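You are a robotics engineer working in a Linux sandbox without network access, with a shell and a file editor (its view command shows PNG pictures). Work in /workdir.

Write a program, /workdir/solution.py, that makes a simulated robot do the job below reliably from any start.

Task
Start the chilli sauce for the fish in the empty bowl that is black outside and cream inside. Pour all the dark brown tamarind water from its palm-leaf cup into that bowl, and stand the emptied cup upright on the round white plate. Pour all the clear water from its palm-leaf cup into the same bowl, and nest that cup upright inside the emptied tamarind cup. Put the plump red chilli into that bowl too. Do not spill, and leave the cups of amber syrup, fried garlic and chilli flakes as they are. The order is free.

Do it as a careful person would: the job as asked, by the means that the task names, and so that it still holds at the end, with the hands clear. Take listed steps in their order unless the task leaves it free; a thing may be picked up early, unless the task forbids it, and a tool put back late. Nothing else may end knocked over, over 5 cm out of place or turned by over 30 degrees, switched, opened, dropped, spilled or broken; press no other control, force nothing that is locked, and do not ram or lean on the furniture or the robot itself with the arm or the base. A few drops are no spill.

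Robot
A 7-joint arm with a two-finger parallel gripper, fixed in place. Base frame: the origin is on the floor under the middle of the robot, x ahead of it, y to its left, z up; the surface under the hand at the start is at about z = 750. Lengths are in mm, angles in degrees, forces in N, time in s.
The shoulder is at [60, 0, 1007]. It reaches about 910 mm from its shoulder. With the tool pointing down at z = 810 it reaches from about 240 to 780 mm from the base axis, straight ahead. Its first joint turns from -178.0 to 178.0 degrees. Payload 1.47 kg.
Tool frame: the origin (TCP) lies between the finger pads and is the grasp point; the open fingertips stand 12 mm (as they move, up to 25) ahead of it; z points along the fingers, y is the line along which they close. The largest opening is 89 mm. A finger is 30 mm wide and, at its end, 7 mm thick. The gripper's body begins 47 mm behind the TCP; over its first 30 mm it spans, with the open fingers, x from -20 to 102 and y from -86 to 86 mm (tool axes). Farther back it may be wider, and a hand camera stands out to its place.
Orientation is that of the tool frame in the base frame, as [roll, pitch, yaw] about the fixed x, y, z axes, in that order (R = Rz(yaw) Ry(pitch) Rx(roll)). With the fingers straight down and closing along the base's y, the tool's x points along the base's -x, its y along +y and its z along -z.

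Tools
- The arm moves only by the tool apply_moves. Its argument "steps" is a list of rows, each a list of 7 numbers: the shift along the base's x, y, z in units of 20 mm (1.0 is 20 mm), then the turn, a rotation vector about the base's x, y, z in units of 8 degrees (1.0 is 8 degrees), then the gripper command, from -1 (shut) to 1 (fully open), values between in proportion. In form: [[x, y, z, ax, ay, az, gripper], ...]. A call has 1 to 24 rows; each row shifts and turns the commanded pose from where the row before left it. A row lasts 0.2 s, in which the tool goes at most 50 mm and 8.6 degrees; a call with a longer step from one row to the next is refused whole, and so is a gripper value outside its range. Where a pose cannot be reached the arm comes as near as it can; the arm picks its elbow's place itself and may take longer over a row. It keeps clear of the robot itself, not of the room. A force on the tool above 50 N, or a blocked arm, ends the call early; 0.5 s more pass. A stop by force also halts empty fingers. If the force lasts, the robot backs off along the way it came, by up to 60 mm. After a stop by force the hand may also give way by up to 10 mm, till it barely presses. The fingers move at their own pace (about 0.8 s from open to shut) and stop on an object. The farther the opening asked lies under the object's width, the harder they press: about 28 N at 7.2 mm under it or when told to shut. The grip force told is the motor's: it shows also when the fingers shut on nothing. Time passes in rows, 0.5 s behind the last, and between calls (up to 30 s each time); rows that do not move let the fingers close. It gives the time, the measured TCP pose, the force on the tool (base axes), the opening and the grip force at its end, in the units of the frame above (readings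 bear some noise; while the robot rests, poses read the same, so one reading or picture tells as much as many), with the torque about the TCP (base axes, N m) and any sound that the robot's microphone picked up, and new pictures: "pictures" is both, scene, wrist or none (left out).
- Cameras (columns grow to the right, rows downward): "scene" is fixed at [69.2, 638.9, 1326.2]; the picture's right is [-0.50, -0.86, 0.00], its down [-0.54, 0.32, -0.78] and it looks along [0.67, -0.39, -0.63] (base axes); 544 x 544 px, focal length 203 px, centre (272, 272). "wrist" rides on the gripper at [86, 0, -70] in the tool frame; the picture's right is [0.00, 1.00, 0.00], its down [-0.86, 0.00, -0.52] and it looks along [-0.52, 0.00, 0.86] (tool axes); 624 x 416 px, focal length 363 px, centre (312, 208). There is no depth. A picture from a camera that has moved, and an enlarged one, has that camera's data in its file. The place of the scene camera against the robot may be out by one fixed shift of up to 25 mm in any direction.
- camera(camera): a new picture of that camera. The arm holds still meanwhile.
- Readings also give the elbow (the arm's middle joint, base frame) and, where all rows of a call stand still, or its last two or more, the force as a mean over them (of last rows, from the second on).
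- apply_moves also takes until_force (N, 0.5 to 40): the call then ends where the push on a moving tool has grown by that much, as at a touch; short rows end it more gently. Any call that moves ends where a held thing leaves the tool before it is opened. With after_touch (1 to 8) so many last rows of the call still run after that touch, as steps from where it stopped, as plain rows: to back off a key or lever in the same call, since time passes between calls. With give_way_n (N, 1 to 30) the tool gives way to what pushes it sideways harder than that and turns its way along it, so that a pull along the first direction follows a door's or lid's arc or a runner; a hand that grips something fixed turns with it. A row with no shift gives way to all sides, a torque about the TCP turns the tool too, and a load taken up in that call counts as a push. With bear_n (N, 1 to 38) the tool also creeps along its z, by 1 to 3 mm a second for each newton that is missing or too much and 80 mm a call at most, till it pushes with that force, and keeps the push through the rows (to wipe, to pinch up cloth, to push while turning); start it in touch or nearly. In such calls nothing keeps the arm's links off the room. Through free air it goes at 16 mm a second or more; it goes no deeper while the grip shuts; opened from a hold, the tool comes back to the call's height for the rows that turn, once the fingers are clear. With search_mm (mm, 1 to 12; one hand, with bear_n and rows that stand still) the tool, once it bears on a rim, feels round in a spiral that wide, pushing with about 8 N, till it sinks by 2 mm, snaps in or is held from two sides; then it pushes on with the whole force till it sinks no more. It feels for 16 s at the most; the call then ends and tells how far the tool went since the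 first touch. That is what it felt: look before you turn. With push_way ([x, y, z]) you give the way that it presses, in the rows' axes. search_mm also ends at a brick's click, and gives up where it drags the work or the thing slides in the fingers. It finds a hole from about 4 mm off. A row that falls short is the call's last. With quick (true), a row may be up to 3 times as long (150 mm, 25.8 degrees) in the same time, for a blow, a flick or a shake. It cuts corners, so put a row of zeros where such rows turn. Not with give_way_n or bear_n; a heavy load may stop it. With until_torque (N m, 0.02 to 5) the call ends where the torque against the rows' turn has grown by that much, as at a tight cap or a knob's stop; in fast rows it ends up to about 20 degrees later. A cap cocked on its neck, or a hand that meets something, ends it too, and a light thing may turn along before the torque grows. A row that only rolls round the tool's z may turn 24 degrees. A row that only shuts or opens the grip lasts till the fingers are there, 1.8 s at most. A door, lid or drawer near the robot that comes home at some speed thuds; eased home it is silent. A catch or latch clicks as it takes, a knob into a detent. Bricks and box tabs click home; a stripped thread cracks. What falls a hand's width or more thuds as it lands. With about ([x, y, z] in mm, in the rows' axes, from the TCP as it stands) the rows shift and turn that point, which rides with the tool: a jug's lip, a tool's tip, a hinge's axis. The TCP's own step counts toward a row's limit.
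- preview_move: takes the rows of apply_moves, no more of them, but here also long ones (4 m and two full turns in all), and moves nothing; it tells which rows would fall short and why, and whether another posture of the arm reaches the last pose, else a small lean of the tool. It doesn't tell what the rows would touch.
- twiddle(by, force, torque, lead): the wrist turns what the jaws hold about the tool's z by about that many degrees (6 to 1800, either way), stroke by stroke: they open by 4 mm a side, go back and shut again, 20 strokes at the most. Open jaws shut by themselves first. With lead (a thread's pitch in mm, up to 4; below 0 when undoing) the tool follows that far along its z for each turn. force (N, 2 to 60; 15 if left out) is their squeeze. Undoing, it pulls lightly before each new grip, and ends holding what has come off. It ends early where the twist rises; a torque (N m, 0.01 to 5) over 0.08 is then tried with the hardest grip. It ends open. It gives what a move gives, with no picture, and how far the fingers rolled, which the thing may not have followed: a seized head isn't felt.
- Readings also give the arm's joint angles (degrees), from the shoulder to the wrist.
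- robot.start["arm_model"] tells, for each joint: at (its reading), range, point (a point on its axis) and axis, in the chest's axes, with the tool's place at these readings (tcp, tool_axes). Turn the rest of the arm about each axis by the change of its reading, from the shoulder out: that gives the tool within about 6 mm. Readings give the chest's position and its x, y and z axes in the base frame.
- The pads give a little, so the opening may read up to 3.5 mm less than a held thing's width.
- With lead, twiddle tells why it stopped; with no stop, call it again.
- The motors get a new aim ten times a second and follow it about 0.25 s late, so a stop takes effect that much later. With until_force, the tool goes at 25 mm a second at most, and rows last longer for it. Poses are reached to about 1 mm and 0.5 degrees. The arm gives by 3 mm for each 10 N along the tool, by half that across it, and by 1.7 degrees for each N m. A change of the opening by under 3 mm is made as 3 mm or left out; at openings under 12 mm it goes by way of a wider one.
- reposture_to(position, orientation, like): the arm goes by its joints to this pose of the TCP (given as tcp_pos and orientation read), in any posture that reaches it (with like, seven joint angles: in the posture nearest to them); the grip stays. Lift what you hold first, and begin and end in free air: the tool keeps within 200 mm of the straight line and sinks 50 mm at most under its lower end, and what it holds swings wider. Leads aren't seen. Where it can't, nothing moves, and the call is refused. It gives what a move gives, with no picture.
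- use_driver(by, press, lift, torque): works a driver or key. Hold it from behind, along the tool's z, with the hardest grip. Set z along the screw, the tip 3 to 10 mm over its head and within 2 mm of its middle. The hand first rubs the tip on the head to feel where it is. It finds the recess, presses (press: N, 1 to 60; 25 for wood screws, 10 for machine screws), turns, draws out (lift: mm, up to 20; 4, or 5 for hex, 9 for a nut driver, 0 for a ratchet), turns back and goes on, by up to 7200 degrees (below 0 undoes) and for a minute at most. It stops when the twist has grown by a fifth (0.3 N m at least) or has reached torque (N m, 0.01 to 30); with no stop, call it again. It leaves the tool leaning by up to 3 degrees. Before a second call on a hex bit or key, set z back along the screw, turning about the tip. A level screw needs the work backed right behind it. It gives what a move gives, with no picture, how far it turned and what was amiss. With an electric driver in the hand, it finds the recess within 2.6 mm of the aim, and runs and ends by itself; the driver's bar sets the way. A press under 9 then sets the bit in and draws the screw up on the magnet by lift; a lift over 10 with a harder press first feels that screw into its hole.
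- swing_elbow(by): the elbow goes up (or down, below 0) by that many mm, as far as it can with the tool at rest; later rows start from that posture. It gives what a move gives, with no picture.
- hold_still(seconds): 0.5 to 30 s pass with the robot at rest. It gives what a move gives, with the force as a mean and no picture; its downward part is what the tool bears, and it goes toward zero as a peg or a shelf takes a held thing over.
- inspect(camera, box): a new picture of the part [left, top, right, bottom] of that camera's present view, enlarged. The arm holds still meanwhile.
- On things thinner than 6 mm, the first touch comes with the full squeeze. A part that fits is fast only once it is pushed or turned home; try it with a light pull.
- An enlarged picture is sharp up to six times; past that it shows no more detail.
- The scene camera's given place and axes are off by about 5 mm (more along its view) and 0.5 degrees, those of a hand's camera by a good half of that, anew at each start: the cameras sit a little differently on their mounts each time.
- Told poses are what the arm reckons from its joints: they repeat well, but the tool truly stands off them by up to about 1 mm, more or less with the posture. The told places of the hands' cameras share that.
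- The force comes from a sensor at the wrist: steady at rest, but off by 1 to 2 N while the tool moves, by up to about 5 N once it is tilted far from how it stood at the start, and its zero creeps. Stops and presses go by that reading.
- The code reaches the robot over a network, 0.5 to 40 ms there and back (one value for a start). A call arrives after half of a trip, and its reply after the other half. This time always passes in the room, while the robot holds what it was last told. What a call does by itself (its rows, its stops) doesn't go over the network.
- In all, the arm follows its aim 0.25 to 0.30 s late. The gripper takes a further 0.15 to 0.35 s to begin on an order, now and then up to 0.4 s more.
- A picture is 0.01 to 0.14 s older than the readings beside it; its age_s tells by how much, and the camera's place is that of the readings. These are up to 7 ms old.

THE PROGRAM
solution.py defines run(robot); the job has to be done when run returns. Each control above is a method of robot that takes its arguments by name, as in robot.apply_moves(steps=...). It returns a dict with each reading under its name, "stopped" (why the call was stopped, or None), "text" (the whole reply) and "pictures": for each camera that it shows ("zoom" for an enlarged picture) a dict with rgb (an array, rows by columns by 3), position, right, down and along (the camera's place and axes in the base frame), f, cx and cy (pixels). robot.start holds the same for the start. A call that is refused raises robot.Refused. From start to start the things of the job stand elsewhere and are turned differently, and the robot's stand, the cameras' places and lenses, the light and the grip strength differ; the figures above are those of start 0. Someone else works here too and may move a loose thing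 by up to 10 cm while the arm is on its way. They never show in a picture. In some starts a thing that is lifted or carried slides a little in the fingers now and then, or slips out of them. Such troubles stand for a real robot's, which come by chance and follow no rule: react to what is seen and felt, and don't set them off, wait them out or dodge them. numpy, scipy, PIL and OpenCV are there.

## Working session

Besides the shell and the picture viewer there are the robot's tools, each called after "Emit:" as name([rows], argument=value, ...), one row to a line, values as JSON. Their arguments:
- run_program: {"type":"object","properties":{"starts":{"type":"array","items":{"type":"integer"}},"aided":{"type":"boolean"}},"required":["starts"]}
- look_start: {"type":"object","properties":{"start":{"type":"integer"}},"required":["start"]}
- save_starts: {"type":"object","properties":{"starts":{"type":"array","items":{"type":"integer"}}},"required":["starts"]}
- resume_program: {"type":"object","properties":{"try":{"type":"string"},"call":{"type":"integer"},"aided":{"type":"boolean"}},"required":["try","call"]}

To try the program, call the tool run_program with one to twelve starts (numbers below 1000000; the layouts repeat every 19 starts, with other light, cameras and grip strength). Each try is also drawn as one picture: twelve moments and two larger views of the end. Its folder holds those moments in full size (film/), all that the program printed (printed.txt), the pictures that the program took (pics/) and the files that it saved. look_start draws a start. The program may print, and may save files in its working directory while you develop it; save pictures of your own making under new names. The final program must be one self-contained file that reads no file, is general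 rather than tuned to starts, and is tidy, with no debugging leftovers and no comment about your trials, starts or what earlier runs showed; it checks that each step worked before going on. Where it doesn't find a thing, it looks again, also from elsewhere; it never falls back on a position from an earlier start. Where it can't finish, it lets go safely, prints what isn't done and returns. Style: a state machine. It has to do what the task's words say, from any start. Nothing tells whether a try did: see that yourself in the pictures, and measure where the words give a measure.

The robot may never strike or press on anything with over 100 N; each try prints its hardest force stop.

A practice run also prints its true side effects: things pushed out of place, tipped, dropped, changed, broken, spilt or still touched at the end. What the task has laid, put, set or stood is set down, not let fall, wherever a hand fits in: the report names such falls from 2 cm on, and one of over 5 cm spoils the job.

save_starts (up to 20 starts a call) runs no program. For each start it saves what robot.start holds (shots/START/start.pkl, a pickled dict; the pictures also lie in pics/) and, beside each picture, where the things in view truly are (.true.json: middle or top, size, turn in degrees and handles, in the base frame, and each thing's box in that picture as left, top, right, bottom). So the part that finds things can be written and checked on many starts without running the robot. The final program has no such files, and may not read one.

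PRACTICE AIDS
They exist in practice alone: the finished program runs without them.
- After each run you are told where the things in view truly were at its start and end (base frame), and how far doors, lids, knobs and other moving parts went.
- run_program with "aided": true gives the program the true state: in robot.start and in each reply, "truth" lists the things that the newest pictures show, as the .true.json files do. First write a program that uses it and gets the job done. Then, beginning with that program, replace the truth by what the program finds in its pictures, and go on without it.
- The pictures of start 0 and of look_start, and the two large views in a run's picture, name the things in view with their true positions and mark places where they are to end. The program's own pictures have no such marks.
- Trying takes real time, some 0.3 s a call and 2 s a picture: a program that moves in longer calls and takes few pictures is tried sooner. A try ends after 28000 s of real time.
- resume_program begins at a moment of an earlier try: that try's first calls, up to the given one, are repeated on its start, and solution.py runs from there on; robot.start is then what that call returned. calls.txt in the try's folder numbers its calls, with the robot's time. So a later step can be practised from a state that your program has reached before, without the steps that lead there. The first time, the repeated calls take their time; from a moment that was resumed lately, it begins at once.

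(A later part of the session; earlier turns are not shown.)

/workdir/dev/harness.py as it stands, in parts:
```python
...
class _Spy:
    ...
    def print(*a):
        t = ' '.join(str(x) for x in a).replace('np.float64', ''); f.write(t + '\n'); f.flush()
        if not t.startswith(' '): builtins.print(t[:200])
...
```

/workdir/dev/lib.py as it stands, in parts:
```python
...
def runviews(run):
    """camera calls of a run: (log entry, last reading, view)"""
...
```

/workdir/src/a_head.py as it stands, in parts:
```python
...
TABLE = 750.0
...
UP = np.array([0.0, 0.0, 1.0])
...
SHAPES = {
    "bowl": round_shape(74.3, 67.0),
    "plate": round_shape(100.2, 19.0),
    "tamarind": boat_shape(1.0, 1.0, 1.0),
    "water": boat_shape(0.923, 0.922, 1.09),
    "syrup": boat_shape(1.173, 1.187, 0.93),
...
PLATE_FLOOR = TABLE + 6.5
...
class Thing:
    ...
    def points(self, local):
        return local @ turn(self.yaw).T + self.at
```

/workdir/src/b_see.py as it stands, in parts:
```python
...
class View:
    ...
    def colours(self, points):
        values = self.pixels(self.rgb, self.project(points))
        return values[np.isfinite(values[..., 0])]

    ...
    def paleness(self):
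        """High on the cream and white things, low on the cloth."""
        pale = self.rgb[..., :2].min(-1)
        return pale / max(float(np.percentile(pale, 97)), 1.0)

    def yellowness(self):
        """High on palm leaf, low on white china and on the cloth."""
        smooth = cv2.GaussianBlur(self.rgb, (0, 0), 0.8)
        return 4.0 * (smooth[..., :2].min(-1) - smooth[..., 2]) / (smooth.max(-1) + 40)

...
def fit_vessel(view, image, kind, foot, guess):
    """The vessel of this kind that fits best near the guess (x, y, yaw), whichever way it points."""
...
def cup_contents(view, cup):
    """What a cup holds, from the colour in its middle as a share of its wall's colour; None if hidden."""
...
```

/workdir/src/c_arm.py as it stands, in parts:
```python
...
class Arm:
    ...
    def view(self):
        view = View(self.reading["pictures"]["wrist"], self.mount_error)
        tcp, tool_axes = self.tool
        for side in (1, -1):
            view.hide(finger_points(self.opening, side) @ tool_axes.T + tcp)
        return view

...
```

Emit:
run_program(starts=[1,27,7,8,39,20,58,65])

```text
start 1: the program ran to its end; ended at 224 s after 138 calls; force stops 0; side effects: none; picture: runs/068_start1/film.png
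truly, at the start (base frame, mm): tamarind cup middle [620.0, 214.0, 772.0], turned 5.0 degrees; cereal bowl middle [321.0, -62.0, 784.0], turned -139.0 degrees; side plate middle [405.0, 219.0, 760.0], turned 116.0 degrees; water cup middle [542.0, 16.0, 774.0], turned 175.0 degrees; plump red chilli middle [592.0, -196.0, 759.0], turned -3.0 degrees; cap middle [637.0, 521.0, 1034.0], turned -90.0 degrees; fish sauce bottle middle [637.0, 521.0, 895.0], turned -90.0 degrees; garlic cup middle [625.0, 370.0, 770.0], turned 28.0 degrees
truly, at the end (base frame, mm): tamarind cup middle [406.0, 222.0, 778.0], turned 123.0 degrees; cereal bowl middle [320.0, -62.0, 784.0], turned -139.0 degrees; side plate middle [405.0, 219.0, 760.0], turned 116.0 degrees; water cup middle [407.0, 221.0, 786.0], turned 123.0 degrees; plump red chilli middle [323.0, -64.0, 772.0], turned -6.0 degrees; cap middle [637.0, 521.0, 1034.0], turned -90.0 degrees; garlic cup middle [625.0, 370.0, 770.0], turned 28.0 degrees; palm syrup cup middle [662.0, -46.0, 770.0], turned -110.0 degrees; small banana leaf middle [772.0, 255.0, 771.0], its own corners [[714.0, 347.0, 775.0], [714.0, 170.0, 774.0], [828.0, 165.0, 770.0], [838.0, 341.0, 770.0]], 100% lying open

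start 27: the program ran to its end; ended at 237 s after 142 calls; force stops 0; side effects: none; picture: runs/068_start27/film.png
truly, at the start (base frame, mm): tamarind cup middle [582.0, 274.0, 772.0], turned 2.0 degrees; cereal bowl middle [273.0, -92.0, 784.0], turned 97.0 degrees; side plate middle [359.0, 317.0, 760.0], turned -43.0 degrees; water cup middle [605.0, 148.0, 774.0], turned 16.0 degrees; plump red chilli middle [395.0, -233.0, 759.0], turned 138.0 degrees; cap middle [637.0, 571.0, 1034.0], turned -90.0 degrees
truly, at the end (base frame, mm): tamarind cup middle [363.0, 321.0, 778.0], turned 138.0 degrees; cereal bowl middle [273.0, -91.0, 784.0], turned 99.0 degrees; side plate middle [359.0, 317.0, 760.0], turned -43.0 degrees; water cup middle [364.0, 321.0, 786.0], turned 138.0 degrees; plump red chilli middle [271.0, -89.0, 771.0], turned 151.0 degrees; palm syrup cup middle [662.0, 4.0, 770.0], turned -110.0 degrees

start 7: the program ran to its end; ended at 233 s after 139 calls; force stops 0; side effects: none; picture: runs/068_start7/film.png
truly, at the start (base frame, mm): tamarind cup middle [466.0, 355.0, 772.0], turned -86.0 degrees; cereal bowl middle [457.0, 150.0, 784.0], turned -71.0 degrees; side plate middle [408.0, 607.0, 760.0], turned -106.0 degrees; water cup middle [618.0, 197.0, 774.0], turned -122.0 degrees; plump red chilli middle [561.0, -148.0, 759.0], turned -118.0 degrees; palm syrup cup middle [662.0, 54.0, 770.0], turned -110.0 degrees
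truly, at the end (base frame, mm): tamarind cup middle [395.0, 586.0, 778.0], turned -30.0 degrees; cereal bowl middle [456.0, 150.0, 784.0], turned -71.0 degrees; side plate middle [408.0, 607.0, 760.0], turned -106.0 degrees; water cup middle [395.0, 587.0, 786.0], turned -29.0 degrees; plump red chilli middle [453.0, 147.0, 772.0], turned -161.0 degrees; palm syrup cup middle [662.0, 54.0, 770.0], turned -110.0 degrees

start 8: the program ran to its end; ended at 247 s after 151 calls; force stops 0; side effects: none; picture: runs/068_start8/film.png
truly, at the start (base frame, mm): tamarind cup middle [582.0, 274.0, 772.0], turned 2.0 degrees; cereal bowl middle [273.0, -92.0, 784.0], turned 97.0 degrees; side plate middle [359.0, 317.0, 760.0], turned -43.0 degrees; water cup middle [605.0, 148.0, 774.0], turned 16.0 degrees; plump red chilli middle [395.0, -233.0, 759.0], turned 138.0 degrees; cap middle [637.0, 571.0, 1034.0], turned -90.0 degrees
truly, at the end (base frame, mm): tamarind cup middle [357.0, 317.0, 778.0], turned 134.0 degrees; cereal bowl middle [271.0, -90.0, 784.0], turned 98.0 degrees; side plate middle [359.0, 317.0, 760.0], turned -43.0 degrees; water cup middle [357.0, 317.0, 786.0], turned 134.0 degrees; plump red chilli middle [267.0, -91.0, 771.0], turned 147.0 degrees; palm syrup cup middle [662.0, 4.0, 770.0], turned -110.0 degrees

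start 39: the program ran to its end; ended at 224 s after 139 calls; force stops 0; side effects: none; picture: runs/068_start39/film.png
truly, at the start (base frame, mm): tamarind cup middle [620.0, 214.0, 772.0], turned 5.0 degrees; cereal bowl middle [321.0, -62.0, 784.0], turned -139.0 degrees; side plate middle [405.0, 219.0, 760.0], turned 116.0 degrees; water cup middle [542.0, 16.0, 774.0], turned 175.0 degrees; plump red chilli middle [592.0, -196.0, 759.0], turned -4.0 degrees; cap middle [637.0, 521.0, 1034.0], turned -90.0 degrees; garlic cup middle [626.0, 370.0, 770.0], turned 28.0 degrees; fish sauce bottle middle [637.0, 521.0, 895.0], turned -90.0 degrees
truly, at the end (base frame, mm): tamarind cup middle [402.0, 220.0, 778.0], turned 122.0 degrees; cereal bowl middle [321.0, -62.0, 784.0], turned -139.0 degrees; side plate middle [405.0, 219.0, 760.0], turned 116.0 degrees; water cup middle [403.0, 219.0, 786.0], turned 122.0 degrees; plump red chilli middle [323.0, -64.0, 771.0], turned -6.0 degrees; garlic cup middle [626.0, 370.0, 770.0], turned 28.0 degrees; palm syrup cup middle [662.0, -46.0, 770.0], turned -110.0 degrees; small banana leaf middle [772.0, 255.0, 771.0], its own corners [[715.0, 347.0, 775.0], [714.0, 170.0, 774.0], [828.0, 165.0, 770.0], [838.0, 341.0, 770.0]], 100% lying open

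start 20: the program ran to its end; ended at 623 s after 393 calls; force stops 0; side effects: none; picture: runs/068_start20/film.png
truly, at the start (base frame, mm): tamarind cup middle [620.0, 214.0, 772.0], turned 5.0 degrees; cereal bowl middle [321.0, -62.0, 784.0], turned -139.0 degrees; side plate middle [405.0, 219.0, 760.0], turned 116.0 degrees; water cup middle [542.0, 16.0, 774.0], turned 175.0 degrees; plump red chilli middle [592.0, -196.0, 759.0], turned -4.0 degrees
truly, at the end (base frame, mm): tamarind cup middle [406.0, 220.0, 778.0], turned 125.0 degrees; cereal bowl middle [321.0, -62.0, 784.0], turned -139.0 degrees; side plate middle [405.0, 219.0, 760.0], turned 116.0 degrees; water cup middle [488.0, 51.0, 774.0], turned -168.0 degrees; plump red chilli middle [324.0, -66.0, 770.0], turned -7.0 degrees; cap middle [637.0, 521.0, 1034.0], turned -90.0 degrees; garlic cup middle [626.0, 370.0, 770.0], turned 28.0 degrees; palm syrup cup middle [662.0, -46.0, 770.0], turned -110.0 degrees; small banana leaf middle [772.0, 255.0, 771.0], its own corners [[715.0, 347.0, 775.0], [714.0, 170.0, 774.0], [828.0, 165.0, 770.0], [838.0, 341.0, 770.0]], 100% lying open
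stand: something is in the way of the load
stand: something is in the way of the load
stand: something is in the way of the load
pick: the tamarind cannot be found
stand: something is in the way of the load
pick: the tamarind cannot be found
stand: something is in the way of the load
pick: the tamarind cannot be found
pick: the tamarind cannot be found
pick: the water cannot be found
pick: the water cannot be found
pick: the water cannot be found
pick: the water cannot be found
pick: the water cannot be found
pick: the water cannot be found
pick: the water cannot be found
pick: the water cannot be found
Not done: the tamarind cup does not stand on the plate.
Not done: the clear water is not all in the bowl.
Not done: the water cup is not nested in the tamarind cup.
Not done: the water cup was not seen to come to rest upright.

start 58: the program ran to its end; ended at 223 s after 139 calls; force stops 0; side effects: none; picture: runs/068_start58/film.png
truly, at the start (base frame, mm): tamarind cup middle [620.0, 214.0, 772.0], turned 5.0 degrees; cereal bowl middle [321.0, -62.0, 784.0], turned -139.0 degrees; side plate middle [405.0, 219.0, 760.0], turned 116.0 degrees; water cup middle [542.0, 16.0, 774.0], turned 175.0 degrees; plump red chilli middle [592.0, -196.0, 759.0], turned -3.0 degrees; palm syrup cup middle [662.0, -46.0, 770.0], turned -110.0 degrees
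truly, at the end (base frame, mm): tamarind cup middle [405.0, 216.0, 778.0], turned 121.0 degrees; cereal bowl middle [321.0, -62.0, 784.0], turned -139.0 degrees; side plate middle [405.0, 219.0, 760.0], turned 116.0 degrees; water cup middle [405.0, 215.0, 786.0], turned 122.0 degrees; plump red chilli middle [323.0, -67.0, 771.0], turned -1.0 degrees; cap middle [637.0, 521.0, 1034.0], turned -90.0 degrees; garlic cup middle [625.0, 370.0, 770.0], turned 28.0 degrees; palm syrup cup middle [662.0, -46.0, 770.0], turned -110.0 degrees; small banana leaf middle [772.0, 255.0, 771.0], its own corners [[714.0, 347.0, 775.0], [714.0, 170.0, 774.0], [828.0, 165.0, 770.0], [838.0, 341.0, 770.0]], 100% lying open

start 65: the program ran to its end; ended at 316 s after 197 calls; force stops 0; side effects: none; picture: runs/068_start65/film.png
truly, at the start (base frame, mm): tamarind cup middle [582.0, 274.0, 772.0], turned 2.0 degrees; cereal bowl middle [273.0, -92.0, 784.0], turned 97.0 degrees; side plate middle [359.0, 317.0, 760.0], turned -43.0 degrees; water cup middle [605.0, 148.0, 774.0], turned 16.0 degrees; plump red chilli middle [395.0, -233.0, 759.0], turned 138.0 degrees
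truly, at the end (base frame, mm): tamarind cup middle [358.0, 322.0, 778.0], turned 137.0 degrees; cereal bowl middle [272.0, -90.0, 784.0], turned 98.0 degrees; side plate middle [359.0, 317.0, 760.0], turned -43.0 degrees; water cup middle [358.0, 322.0, 786.0], turned 137.0 degrees; plump red chilli middle [268.0, -90.0, 771.0], turned 148.0 degrees; palm syrup cup middle [662.0, 4.0, 770.0], turned -110.0 degrees
pick: the water cannot be found
```

```bash
cd /workdir && head -120 runs/068_start20/log.txt; cat dev/pics.py
```

```text
 > survey None call 0 t 0.0 J [-35.8, -12.1, -4.7, 109.3, -1.0, 82.7, 139.8]
 > choose None call 8 t 11.1 J [21.8, -39.9, -35.6, 122.9, -17.5, 60.5, -8.4]
 > pick chilli call 8 t 11.1 J [21.8, -39.9, -35.6, 122.9, -17.5, 60.5, -8.4]
  spot 11 chilli 1.00 0.89
  spot 14 chilli 1.00 0.80
  sight_again 16 chilli 1.00 0.78 0.1
 > lay_chilli chilli call 23 t 36.8 J [15.9, 29.4, -41.5, 102.3, 23.1, 56.7, -17.7]
  sight_again 25 bowl 0.90 0.70 1.7
  sight_again 27 bowl 0.93 0.67 0.2
  spot 33 bowl 0.98 0.78
  chilli_shows_in 33 True
 > choose chilli call 33 t 53.2 J [21.4, -41.2, -31.3, 154.1, -22.5, 64.7, 20.1]
 > pick tamarind call 33 t 53.2 J [21.4, -41.2, -31.3, 154.1, -22.5, 64.7, 20.1]
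  spot 36 tamarind 0.96 1.00
  spot 39 tamarind 0.96 1.00
  sight_again 41 tamarind 0.95 1.00 0.2
 > pour tamarind call 46 t 71.0 J [42.1, 33.0, -26.4, 92.0, 16.4, 59.0, 6.1]
  sight_again 48 bowl 0.97 0.59 2.6
  sight_again 50 bowl 0.99 0.39 0.3
  holds_liquid 55 False
 > stand tamarind call 55 t 94.1 J [25.9, -37.9, -35.8, 164.1, -27.4, 51.5, -63.0]
  sight_again 58 plate 0.99 0.43 1.6
  sight_again 60 plate 0.99 0.39 0.4
  touch_down 61 -0.5
  likeness 65 3:0.96
  spot 69 plate 0.96 1.00
 > choose tamarind call 69 t 114.7 J [52.0, -20.0, -18.4, 140.7, -9.1, 48.2, 7.5]
 > pick tamarind call 69 t 114.7 J [52.0, -20.0, -18.4, 140.7, -9.1, 48.2, 7.5]
  spot 72 NONE tamarind
  spot 74 tamarind 0.72 1.00
  spot 76 tamarind 0.77 1.00
  spot 79 tamarind 0.84 1.00
  sight_again 81 tamarind 0.87 1.00 1.0
 > stand tamarind call 86 t 136.6 J [40.2, 10.9, -39.3, 123.9, 9.4, 48.1, 1.7]
  sight_again 89 plate 0.99 0.44 1.6
  sight_again 91 plate 0.99 0.41 0.1
stand: something is in the way of the load
 > stand tamarind call 96 t 150.8 J [50.5, -3.2, -17.9, 138.0, -1.5, 45.2, -88.7]
  sight_again 98 plate 0.99 0.43 1.2
  sight_again 100 plate 0.99 0.40 0.5
stand: something is in the way of the load
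 > stand tamarind call 105 t 160.5 J [49.2, -2.9, -16.5, 137.8, -1.3, 45.4, -88.7]
  sight_again 107 plate 0.99 0.44 1.3
  sight_again 109 plate 0.99 0.41 0.5
stand: something is in the way of the load
 > park tamarind call 114 t 170.2 J [47.9, -2.9, -15.3, 137.8, -1.3, 45.5, -88.9]
  touch_down 119 -0.0
  likeness 123 3:0.88
 > choose tamarind call 125 t 190.0 J [31.4, 3.6, -24.7, 137.0, 2.6, 39.8, -1.6]
 > pick tamarind call 125 t 190.0 J [31.4, 3.6, -24.7, 137.0, 2.6, 39.8, -1.6]
  spot 128 NONE tamarind
  spot 130 NONE tamarind
  spot 132 NONE tamarind
  spot 134 NONE tamarind
  spot 136 tamarind 0.71 0.64
  spot 138 NONE tamarind
  spot 140 NONE tamarind
  spot 142 NONE tamarind
  spot 144 NONE tamarind
  spot 146 NONE tamarind
pick: the tamarind cannot be found
 > check tamarind call 147 t 227.5 J [14.1, -21.7, -30.6, 124.7, -14.6, 57.1, 11.7]
  spot 149 bowl 0.96 1.00
  chilli_shows_in 149 True
  spot 151 plate 0.98 1.00
 > choose tamarind call 151 t 232.7 J [42.9, -19.0, -9.8, 140.6, -4.6, 48.1, 3.4]
 > pick tamarind call 151 t 232.7 J [42.9, -19.0, -9.8, 140.6, -4.6, 48.1, 3.4]
  spot 154 tamarind 0.71 1.00
  spot 156 NONE tamarind
  spot 158 NONE tamarind
  spot 160 NONE tamarind
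  spot 162 NONE tamarind
  spot 164 tamarind 0.70 0.61
  spot 166 tamarind 0.70 1.00
  spot 169 tamarind 0.75 1.00
  sight_again 173 tamarind 0.88 1.00 1.9
 > stand tamarind call 178 t 273.3 J [33.7, -0.3, -26.7, 134.8, -0.4, 45.7, 5.5]
  sight_again 181 plate 0.99 0.44 1.1
  sight_again 183 plate 0.99 0.41 0.4
stand: something is in the way of the load
 > park tamarind call 188 t 287.2 J [44.9, -3.2, -12.5, 138.2, -0.9, 44.9, -89.3]
  touch_down 193 -0.2
  likeness 197 3:0.74
 > choose tamarind call 199 t 306.4 J [28.0, 3.5, -21.1, 136.9, 1.5, 40.1, -1.0]
 > pick tamarind call 199 t 306.4 J [28.0, 3.5, -21.1, 136.9, 1.5, 40.1, -1.0]
  spot 202 NONE tamarind
  spot 204 NONE tamarind
  spot 206 NONE tamarind
  spot 208 NONE tamarind
  spot 210 NONE tamarind
pick: the tamarind cannot be found
 > check tamarind call 211 t 326.1 J [10.9, -21.1, -28.0, 124.8, -13.1, 57.1, 9.8]
  spot 213 bowl 0.96 1.00
  chilli_shows_in 213 True
  spot 215 plate 0.98 1.00
 > choose tamarind call 215 t 331.3 J [39.9, -19.1, -7.0, 140.9, -3.2, 47.7, 2.5]
 > pick tamarind call 215 t 331.3 J [39.9, -19.1, -7.0, 140.9, -3.2, 47.7, 2.5]
  spot 218 NONE tamarind
  spot 220 NONE tamarind
  spot 222 tamarind 0.70 0.61
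  spot 224 NONE tamarind
  spot 226 NONE tamarind
  spot 228 NONE tamarind
  spot 230 NONE tamarind
  spot 232 tamarind 0.71 0.61
  spot 234 tamarind 0.70 1.00
  spot 237 tamarind 0.74 1.00
  sight_again 241 tamarind 0.87 1.00 1.1
 > stand tamarind call 246 t 384.2 J [29.7, -0.6, -23.1, 135.1, 0.1, 45.6, 0.2]
  sight_again 249 plate 0.98 0.44 1.4
  sight_again 251 plate 0.99 0.40 0.0
stand: something is in the way of the load
 > park tamarind call 256 t 398.2 J [41.5, -3.0, -8.8, 138.0, -0.9, 45.1, -89.1]
  touch_down 261 -0.2
  likeness 265 3:0.69
 > choose tamarind call 267 t 417.9 J [21.6, 3.4, -15.1, 136.8, 2.2, 39.8, -1.8]
 > pick tamarind call 267 t 417.9 J [21.6, 3.4, -15.1, 136.8, 2.2, 39.8, -1.8]
  spot 270 NONE tamarind
  spot 272 NONE tamarind
  spot 274 NONE tamarind
import sys,glob,cv2,numpy as np
run=sys.argv[1]
calls=[int(l.split()[0]) for l in open(run+'/calls.txt') if l.strip().endswith('camera')]
fs=sorted(glob.glob(run+'/pics/*_wrist.png'))[1:]
F=dict(zip(calls,fs)); ims=[]
for n in sys.argv[2:]:
    im=cv2.imread(F[int(n)]); cv2.putText(im,n,(2,14),0,0.5,(0,0,255),1); ims.append(im)
if len(ims)%2 and len(ims)>1: ims.append(ims[0]*0)
cv2.imwrite('/tmp/a.png',np.vstack([np.hstack(ims[i:i+2]) for i in range(0,len(ims),2)])); print('ok')
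```

View /workdir/runs/068_start20/film.png

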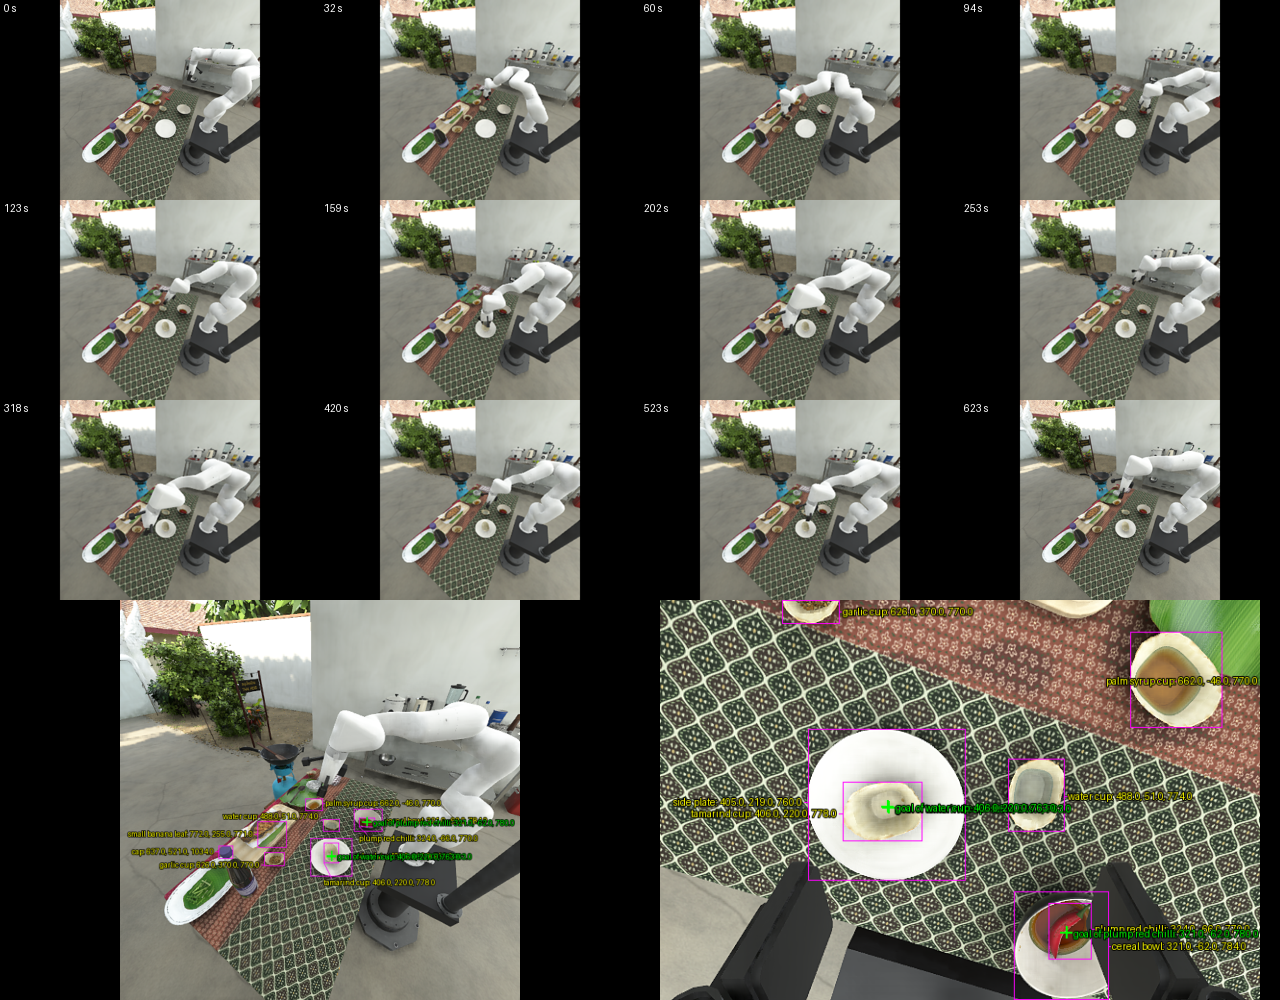

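```bash
cd /workdir && python3 dev/pics.py runs/068_start20 69 72 74 151 && cat dev/regress.py; cat runs/068_start65/log.txt | grep -n -A14 NONE | head -80
```

```text
ok
import sys,importlib.util
exec(open('/workdir/dev/lib.py').read())
from multiprocessing import Pool
def load(p,n):
    spec=importlib.util.spec_from_file_location(n,p); S=importlib.util.module_from_spec(spec); sys.modules[n]=S; spec.loader.exec_module(S); return S
O=load('/workdir/dev/final_v2.py','O'); N=load('/workdir/solution.py','N')
def det(S,v,e):
    r=[]
    if e['state']=='survey' or not e['held']:
        r+=S.find_cups(v,WORK_AREA)+S.find_dishes(v,'bowl',WORK_AREA)+S.find_dishes(v,'plate',WORK_AREA)
        if e['state']!='survey' and e['item']!='chilli':
            for k,f,tag in (('tamarind',PLATE_FLOOR,'T'),('water',TABLE,'W')):
                for t in S.find_emptied_cups(v,k,f,around(v.on_level(np.array([[312.,170]]),TABLE)[0],130)): t.kind=tag; r.append(t)
    return r
def one(run):
    out=[]; n=0
    for e,l,mk in runviews(run):
        if e['held']: continue
        v=mk(); a,b=det(O,v,e),det(N,v,e); n+=len(a)
        for X,Y,tag in ((a,b,'LOST'),(b,a,'NEW')):
            for t in X:
                if not any(u.kind==t.kind and apart(u.at,t.at)<1.5 and (t.kind in('bowl','plate') or abs(wrap(u.yaw-t.yaw))<5) for u in Y):
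                    out.append('%s %d %s/%s %s %s %s yaw %.0f %.2f/%.2f'%(run[5:],e['n'],e['state'],e['item'],tag,t.kind,t.at[:2].round(),t.yaw,t.support,t.seen))
    return n,out
if __name__=='__main__':
    with Pool(4) as p:
        R=p.map(one,sys.argv[1:])
    print(sum(r[0] for r in R))
    for r in R:
        for o in r[1]: print(o)
30:  spot 74 NONE water
31:  spot 76 NONE water
32-  spot 78 water 0.92 0.99
33:  spot 80 NONE water
34-  spot 82 water 0.92 1.00
35:  spot 84 NONE water
36-  spot 86 water 0.92 1.00
37-pick: the water cannot be found
38- > check water call 87 t 147.4 J [78.0, -20.7, -55.8, 121.1, -26.1, 47.9, 18.2]
39-  spot 89 bowl 0.99 1.00
40-  chilli_shows_in 89 True
41-  spot 91 plate 0.99 1.00
42-  gap_share 91 0.06 sup 0.97
43- > choose water call 91 t 154.8 J [87.8, -23.0, -38.7, 140.5, -21.3, 45.6, 16.8]
44- > pick water call 91 t 154.8 J [87.8, -23.0, -38.7, 140.5, -21.3, 45.6, 16.8]
45:  spot 94 NONE water
46-  spot 96 water 0.92 1.00
47-  spot 98 water 0.92 1.00
48-  spot 101 water 0.93 1.00
49-  sight_again 103 water 0.93 1.00 0.5
50- > pour water call 108 t 176.8 J [57.9, 34.1, -51.2, 101.0, 30.3, 60.1, -20.5]
51-  sight_again 110 bowl 1.00 0.56 2.0
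52-  sight_again 112 bowl 1.00 0.48 0.7
53-  holds_liquid 117 False
54- > park water call 117 t 200.0 J [29.8, -57.1, -50.2, 166.0, -44.4, 66.8, -64.0]
55-  level_cup 123 roll -13
56-  touch_down 126 0.8
57-  likeness 130 3:0.66
58- > choose water call 132 t 224.5 J [94.9, 24.0, -69.0, 129.4, 13.1, 43.7, -4.7]
59- > pick water call 132 t 224.5 J [94.9, 24.0, -69.0, 129.4, 13.1, 43.7, -4.7]
```

View /tmp/a.png

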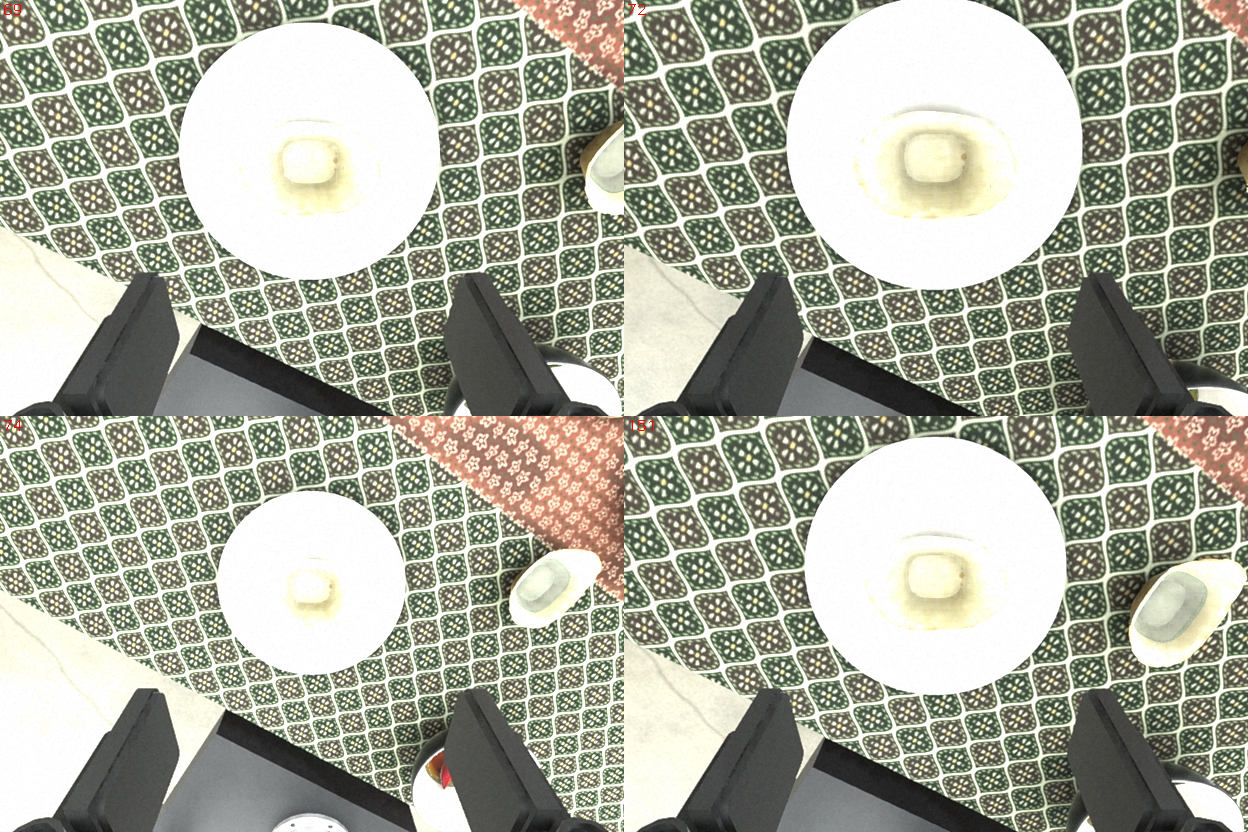

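```bash
cd /workdir && cat dev/lib.py; python3 - <<'E'
import glob,cv2,numpy as np
for run in ('runs/068_start20','runs/068_start65','runs/068_start1'):
    calls=[int(l.split()[0]) for l in open(run+'/calls.txt') if l.strip().endswith('camera')]
    fs=sorted(glob.glob(run+'/pics/*_wrist.png'))[1:]
    print(run)
    print(' '.join('%d:%.0f/%.2f'%(c,cv2.imread(f).mean(),(cv2.imread(f).min(-1)>248).mean()) for c,f in list(zip(calls,fs))[:45]))
E
python3 dev/pics.py runs/068_start65 74 76 78 80 94 98
```

```text
import sys,json,pickle,glob,time
for f in ('a_head','b_see','c_arm'): exec(open(f'/workdir/src/{f}.py').read())
np.set_printoptions(suppress=True, precision=2, linewidth=170)
def loadpic(base):
    d=json.load(open(base+'.json')); d['rgb']=np.ascontiguousarray(cv2.imread(base+'.png')[:,:,::-1]); return d
def toolpose(pic):
    r,d,a=[np.array(pic[k]) for k in ('right','down','along')]
    s,c=0.5185,0.855
    R=np.stack([-c*d-s*a,r,-s*d+c*a],1); return np.array(pic['position'])-R@CAMERA,R
def runviews(run):
    """camera calls of a run: (log entry, last reading, view)"""
    L=pickle.load(open(run+'/log.pkl','rb'))
    fs=sorted(glob.glob(run+'/pics/*_wrist.png'))[1:]
    out=[]; last=dict(tcp_pos=[0,0,3000.],orientation=[0,0,0],width=88); k=0
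    for e in L:
        if 'tcp_pos' in e['reply']: last=e['reply']
        if e['name']=='camera':
            def mkv(f=fs[k],last=last,e=e):
                pic=loadpic(f[:-4]); v=View(pic,L[-1]['err'])
                tcp=np.array(last['tcp_pos']); R=Rotation.from_euler('xyz',last['orientation'],degrees=True).as_matrix()
                if tcp[2]==3000: tcp,R=toolpose(pic)
                for s in (1,-1): v.hide(finger_points(last['width'],s)@R.T+tcp)
                v.tool=(tcp,R); v.file=f
                return v
            out.append((e,last,mkv)); k+=1
    return out
def tru(e,name):
    for t in e['reply'].get('truth',[]):
        if t['name']==name: return t
runs/068_start20
1:178/0.16 4:166/0.19 6:167/0.12 8:178/0.20 11:160/0.09 14:159/0.06 16:157/0.04 22:169/0.05 25:188/0.45 27:192/0.47 33:185/0.42 36:158/0.18 39:159/0.15 41:157/0.14 45:155/0.12 48:162/0.24 50:150/0.16 55:155/0.14 58:179/0.40 60:195/0.48 62:223/0.66 65:219/0.60 69:166/0.26 72:158/0.23 74:169/0.22 76:161/0.13 79:159/0.11 81:156/0.08 85:153/0.03 89:176/0.33 91:193/0.47 98:181/0.34 100:192/0.46 107:180/0.34 109:188/0.41 116:173/0.15 120:150/0.09 123:138/0.05 128:165/0.23 130:161/0.17 132:173/0.23 134:182/0.24 136:179/0.23 138:166/0.23 140:168/0.21
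runs/068_start65
1:158/0.13 4:124/0.07 6:137/0.09 8:148/0.11 11:129/0.04 14:127/0.05 16:115/0.01 22:108/0.00 25:167/0.16 27:169/0.11 33:158/0.07 36:131/0.08 39:131/0.04 41:125/0.01 45:127/0.01 49:131/0.03 51:130/0.05 56:119/0.01 60:156/0.16 62:161/0.03 64:185/0.10 67:174/0.04 71:131/0.07 74:138/0.05 76:144/0.13 78:130/0.09 80:136/0.05 82:130/0.06 84:137/0.05 86:130/0.07 89:157/0.12 91:131/0.08 94:134/0.04 96:134/0.08 98:127/0.02 101:125/0.02 103:123/0.01 107:126/0.01 110:141/0.04 112:126/0.02 117:125/0.02 119:142/0.09 122:124/0.05 127:107/0.00 130:112/0.00
runs/068_start1
1:110/0.01 4:108/0.01 6:114/0.01 8:115/0.01 11:100/0.00 14:105/0.00 16:103/0.00 22:103/0.00 25:134/0.01 27:146/0.02 33:139/0.03 36:116/0.02 39:114/0.01 41:104/0.00 45:101/0.00 48:110/0.00 50:98/0.00 55:100/0.00 58:122/0.00 60:160/0.00 62:182/0.01 65:197/0.15 69:130/0.10 72:105/0.00 75:98/0.00 77:109/0.00 81:103/0.00 84:106/0.00 86:92/0.00 91:96/0.00 93:107/0.00 97:104/0.01 100:98/0.01 105:114/0.02 107:96/0.00 109:97/0.00 113:98/0.01 116:147/0.05 118:147/0.00 119:151/0.01 122:170/0.01 124:161/0.00 125:178/0.03 128:174/0.01 132:118/0.00
ok
```

View /tmp/a.png

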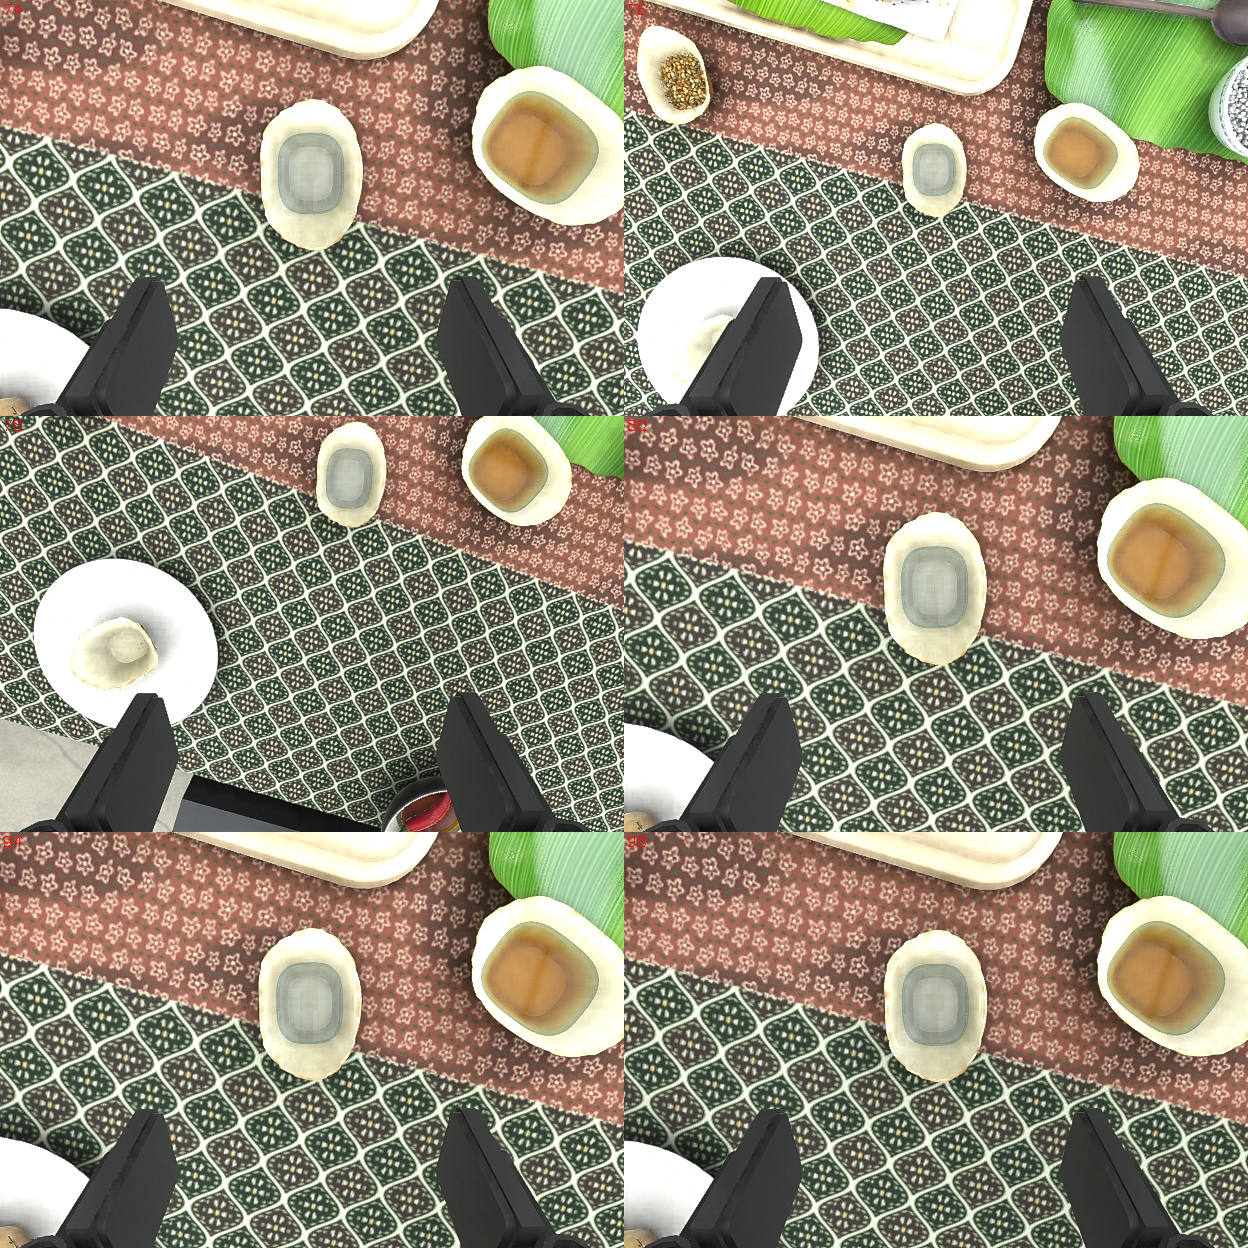

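```bash
cd /workdir && cat > dev/t1.py <<'E'
exec(open('/workdir/dev/lib.py').read())
def stats(view,cup):
    rim = SHAPES[cup.kind].rim
    wall = view.colours(cup.points(rim * (0.88, 0.88, 0.9)))
    middle = view.colours(cup.points(np.vstack([rim * (s, s, 0) + UP * 16 for s in (0.1, 0.2, 0.3, 0.38)])))
    cream = np.percentile(wall, 70, axis=0)
    return cream, np.median(middle,0), np.median(middle,0)/cream
for run,at,calls in (('runs/068_start65',(605,148,16),(4,74,76,78,80,82,94,96,98,101,103)),('runs/068_start20',(542,16,175),(4,74,76,79,81))):
  for e,l,mk in runviews(run):
    if e['n'] in calls:
        v=mk(); c=fit_vessel(v,v.paleness(),'water',TABLE,at); c2=fit_vessel(v,v.paleness(),'tamarind',TABLE,at)
        print(e['n'],c.at,'%.0f %.2f %.2f'%(c.yaw,c.support,c.seen),cup_contents(v,c),cup_contents(v,c2),*stats(v,c))
for e,l,mk in runviews('runs/068_start20'):
    if e['n'] in (69,72,74,128,151,215):
        v=mk(); c=fit_vessel(v,v.yellowness(),'tamarind',PLATE_FLOOR,(406,220,125))
        print(e['n'],c.at,'%.0f %.2f %.2f'%(c.yaw,c.support,c.seen),cup_contents(v,c),*stats(v,c),v.eye)
E
python3 dev/t1.py; python3 dev/pics.py runs/068_start20 58 60 62 65 89 91
```

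```text
4 [604.65 149.18 750.  ] 15 0.95 1.00 water water [244.97 242.7  209.04] [166.84 171.84 155.88] [0.68 0.71 0.75]
74 [604.03 148.71 750.  ] 16 0.92 1.00 nothing nothing [254.82 254.84 240.01] [195.58 201.85 181.83] [0.77 0.79 0.76]
76 [604.38 148.81 750.  ] 16 0.92 1.00 nothing nothing [254.81 254.83 244.92] [199.6  205.77 185.77] [0.78 0.81 0.76]
78 [604.57 149.33 750.  ] 16 0.93 0.99 water water [254.64 254.5  232.66] [191.63 197.56 179.7 ] [0.75 0.78 0.77]
80 [604.2  148.88 750.  ] 16 0.92 1.00 nothing water [254.85 254.78 234.82] [192.23 198.33 178.51] [0.75 0.78 0.76]
82 [604.46 149.11 750.  ] 16 0.93 1.00 water water [252.49 250.56 219.13] [175.23 180.93 163.53] [0.69 0.72 0.75]
94 [603.82 148.93 750.  ] 16 0.91 1.00 water water [254.77 254.63 232.11] [189.04 195.15 175.68] [0.74 0.77 0.76]
96 [604.26 148.89 750.  ] 16 0.93 1.00 water water [254.65 254.46 230.08] [181.75 187.47 169.8 ] [0.71 0.74 0.74]
98 [603.97 149.22 750.  ] 16 0.92 1.00 water water [254.14 252.57 221.38] [178.5  184.   165.98] [0.7  0.73 0.75]
101 [603.33 148.88 750.  ] 16 0.92 1.00 water water [250.37 247.08 213.79] [172.47 177.8  161.54] [0.69 0.72 0.76]
103 [603.43 148.43 750.  ] 16 0.93 1.00 water water [240.81 236.65 204.05] [165.55 170.73 156.26] [0.69 0.72 0.77]
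4 [542.26  18.02 750.  ] 175 0.92 1.00 nothing nothing [254.6  254.49 253.44] [231.4  237.69 210.46] [0.91 0.93 0.83]
74 [541.43  19.66 750.  ] 175 0.91 1.00 nothing nothing [254.52 254.51 253.97] [247.67 252.21 227.28] [0.97 0.99 0.89]
76 [542.05  16.82 750.  ] 175 0.93 1.00 nothing nothing [254.68 254.7  254.56] [243.61 249.48 219.55] [0.96 0.98 0.86]
79 [541.44  16.91 750.  ] 174 0.88 1.00 nothing nothing [254.57 254.61 254.54] [226.69 232.2  204.35] [0.89 0.91 0.8 ]
81 [541.52  16.9  750.  ] 175 0.91 1.00 nothing nothing [254.41 254.58 254.09] [213.34 218.48 192.99] [0.84 0.86 0.76]
69 [407.34 221.7  756.5 ] 122 0.41 1.00 nothing [254.59 254.62 254.2 ] [254.31 254.18 239.55] [1.   1.   0.94] [ 463.31  256.91 1043.64]
72 [406.7  221.17 756.5 ] 124 0.80 1.00 syrup [254.59 254.55 253.84] [253.82 251.82 208.95] [1.   0.99 0.82] [ 454.3   252.61 1011.74]
74 [406.  220.  756.5] 125 0.00 1.00 nothing [254.68 254.63 254.52] [254.11 254.2  247.36] [1.   1.   0.97] [ 491.    273.79 1145.74]
128 [415.05 226.83 756.5 ] -83 0.57 0.61 nothing [254.38 254.2  252.15] [254.21 254.16 252.62] [1. 1. 1.] [ 530.2    56.88 1007.43]
151 [406.91 221.4  756.5 ] 123 0.55 1.00 nothing [254.44 254.54 254.11] [254.19 253.95 223.86] [1.   1.   0.88] [ 463.01  258.61 1042.34]
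215 [407.32 221.71 756.5 ] 125 0.47 1.00 nothing [254.57 254.48 254.23] [254.18 254.03 225.2 ] [1.   1.   0.89] [ 462.9   258.1  1043.64]
ok
```

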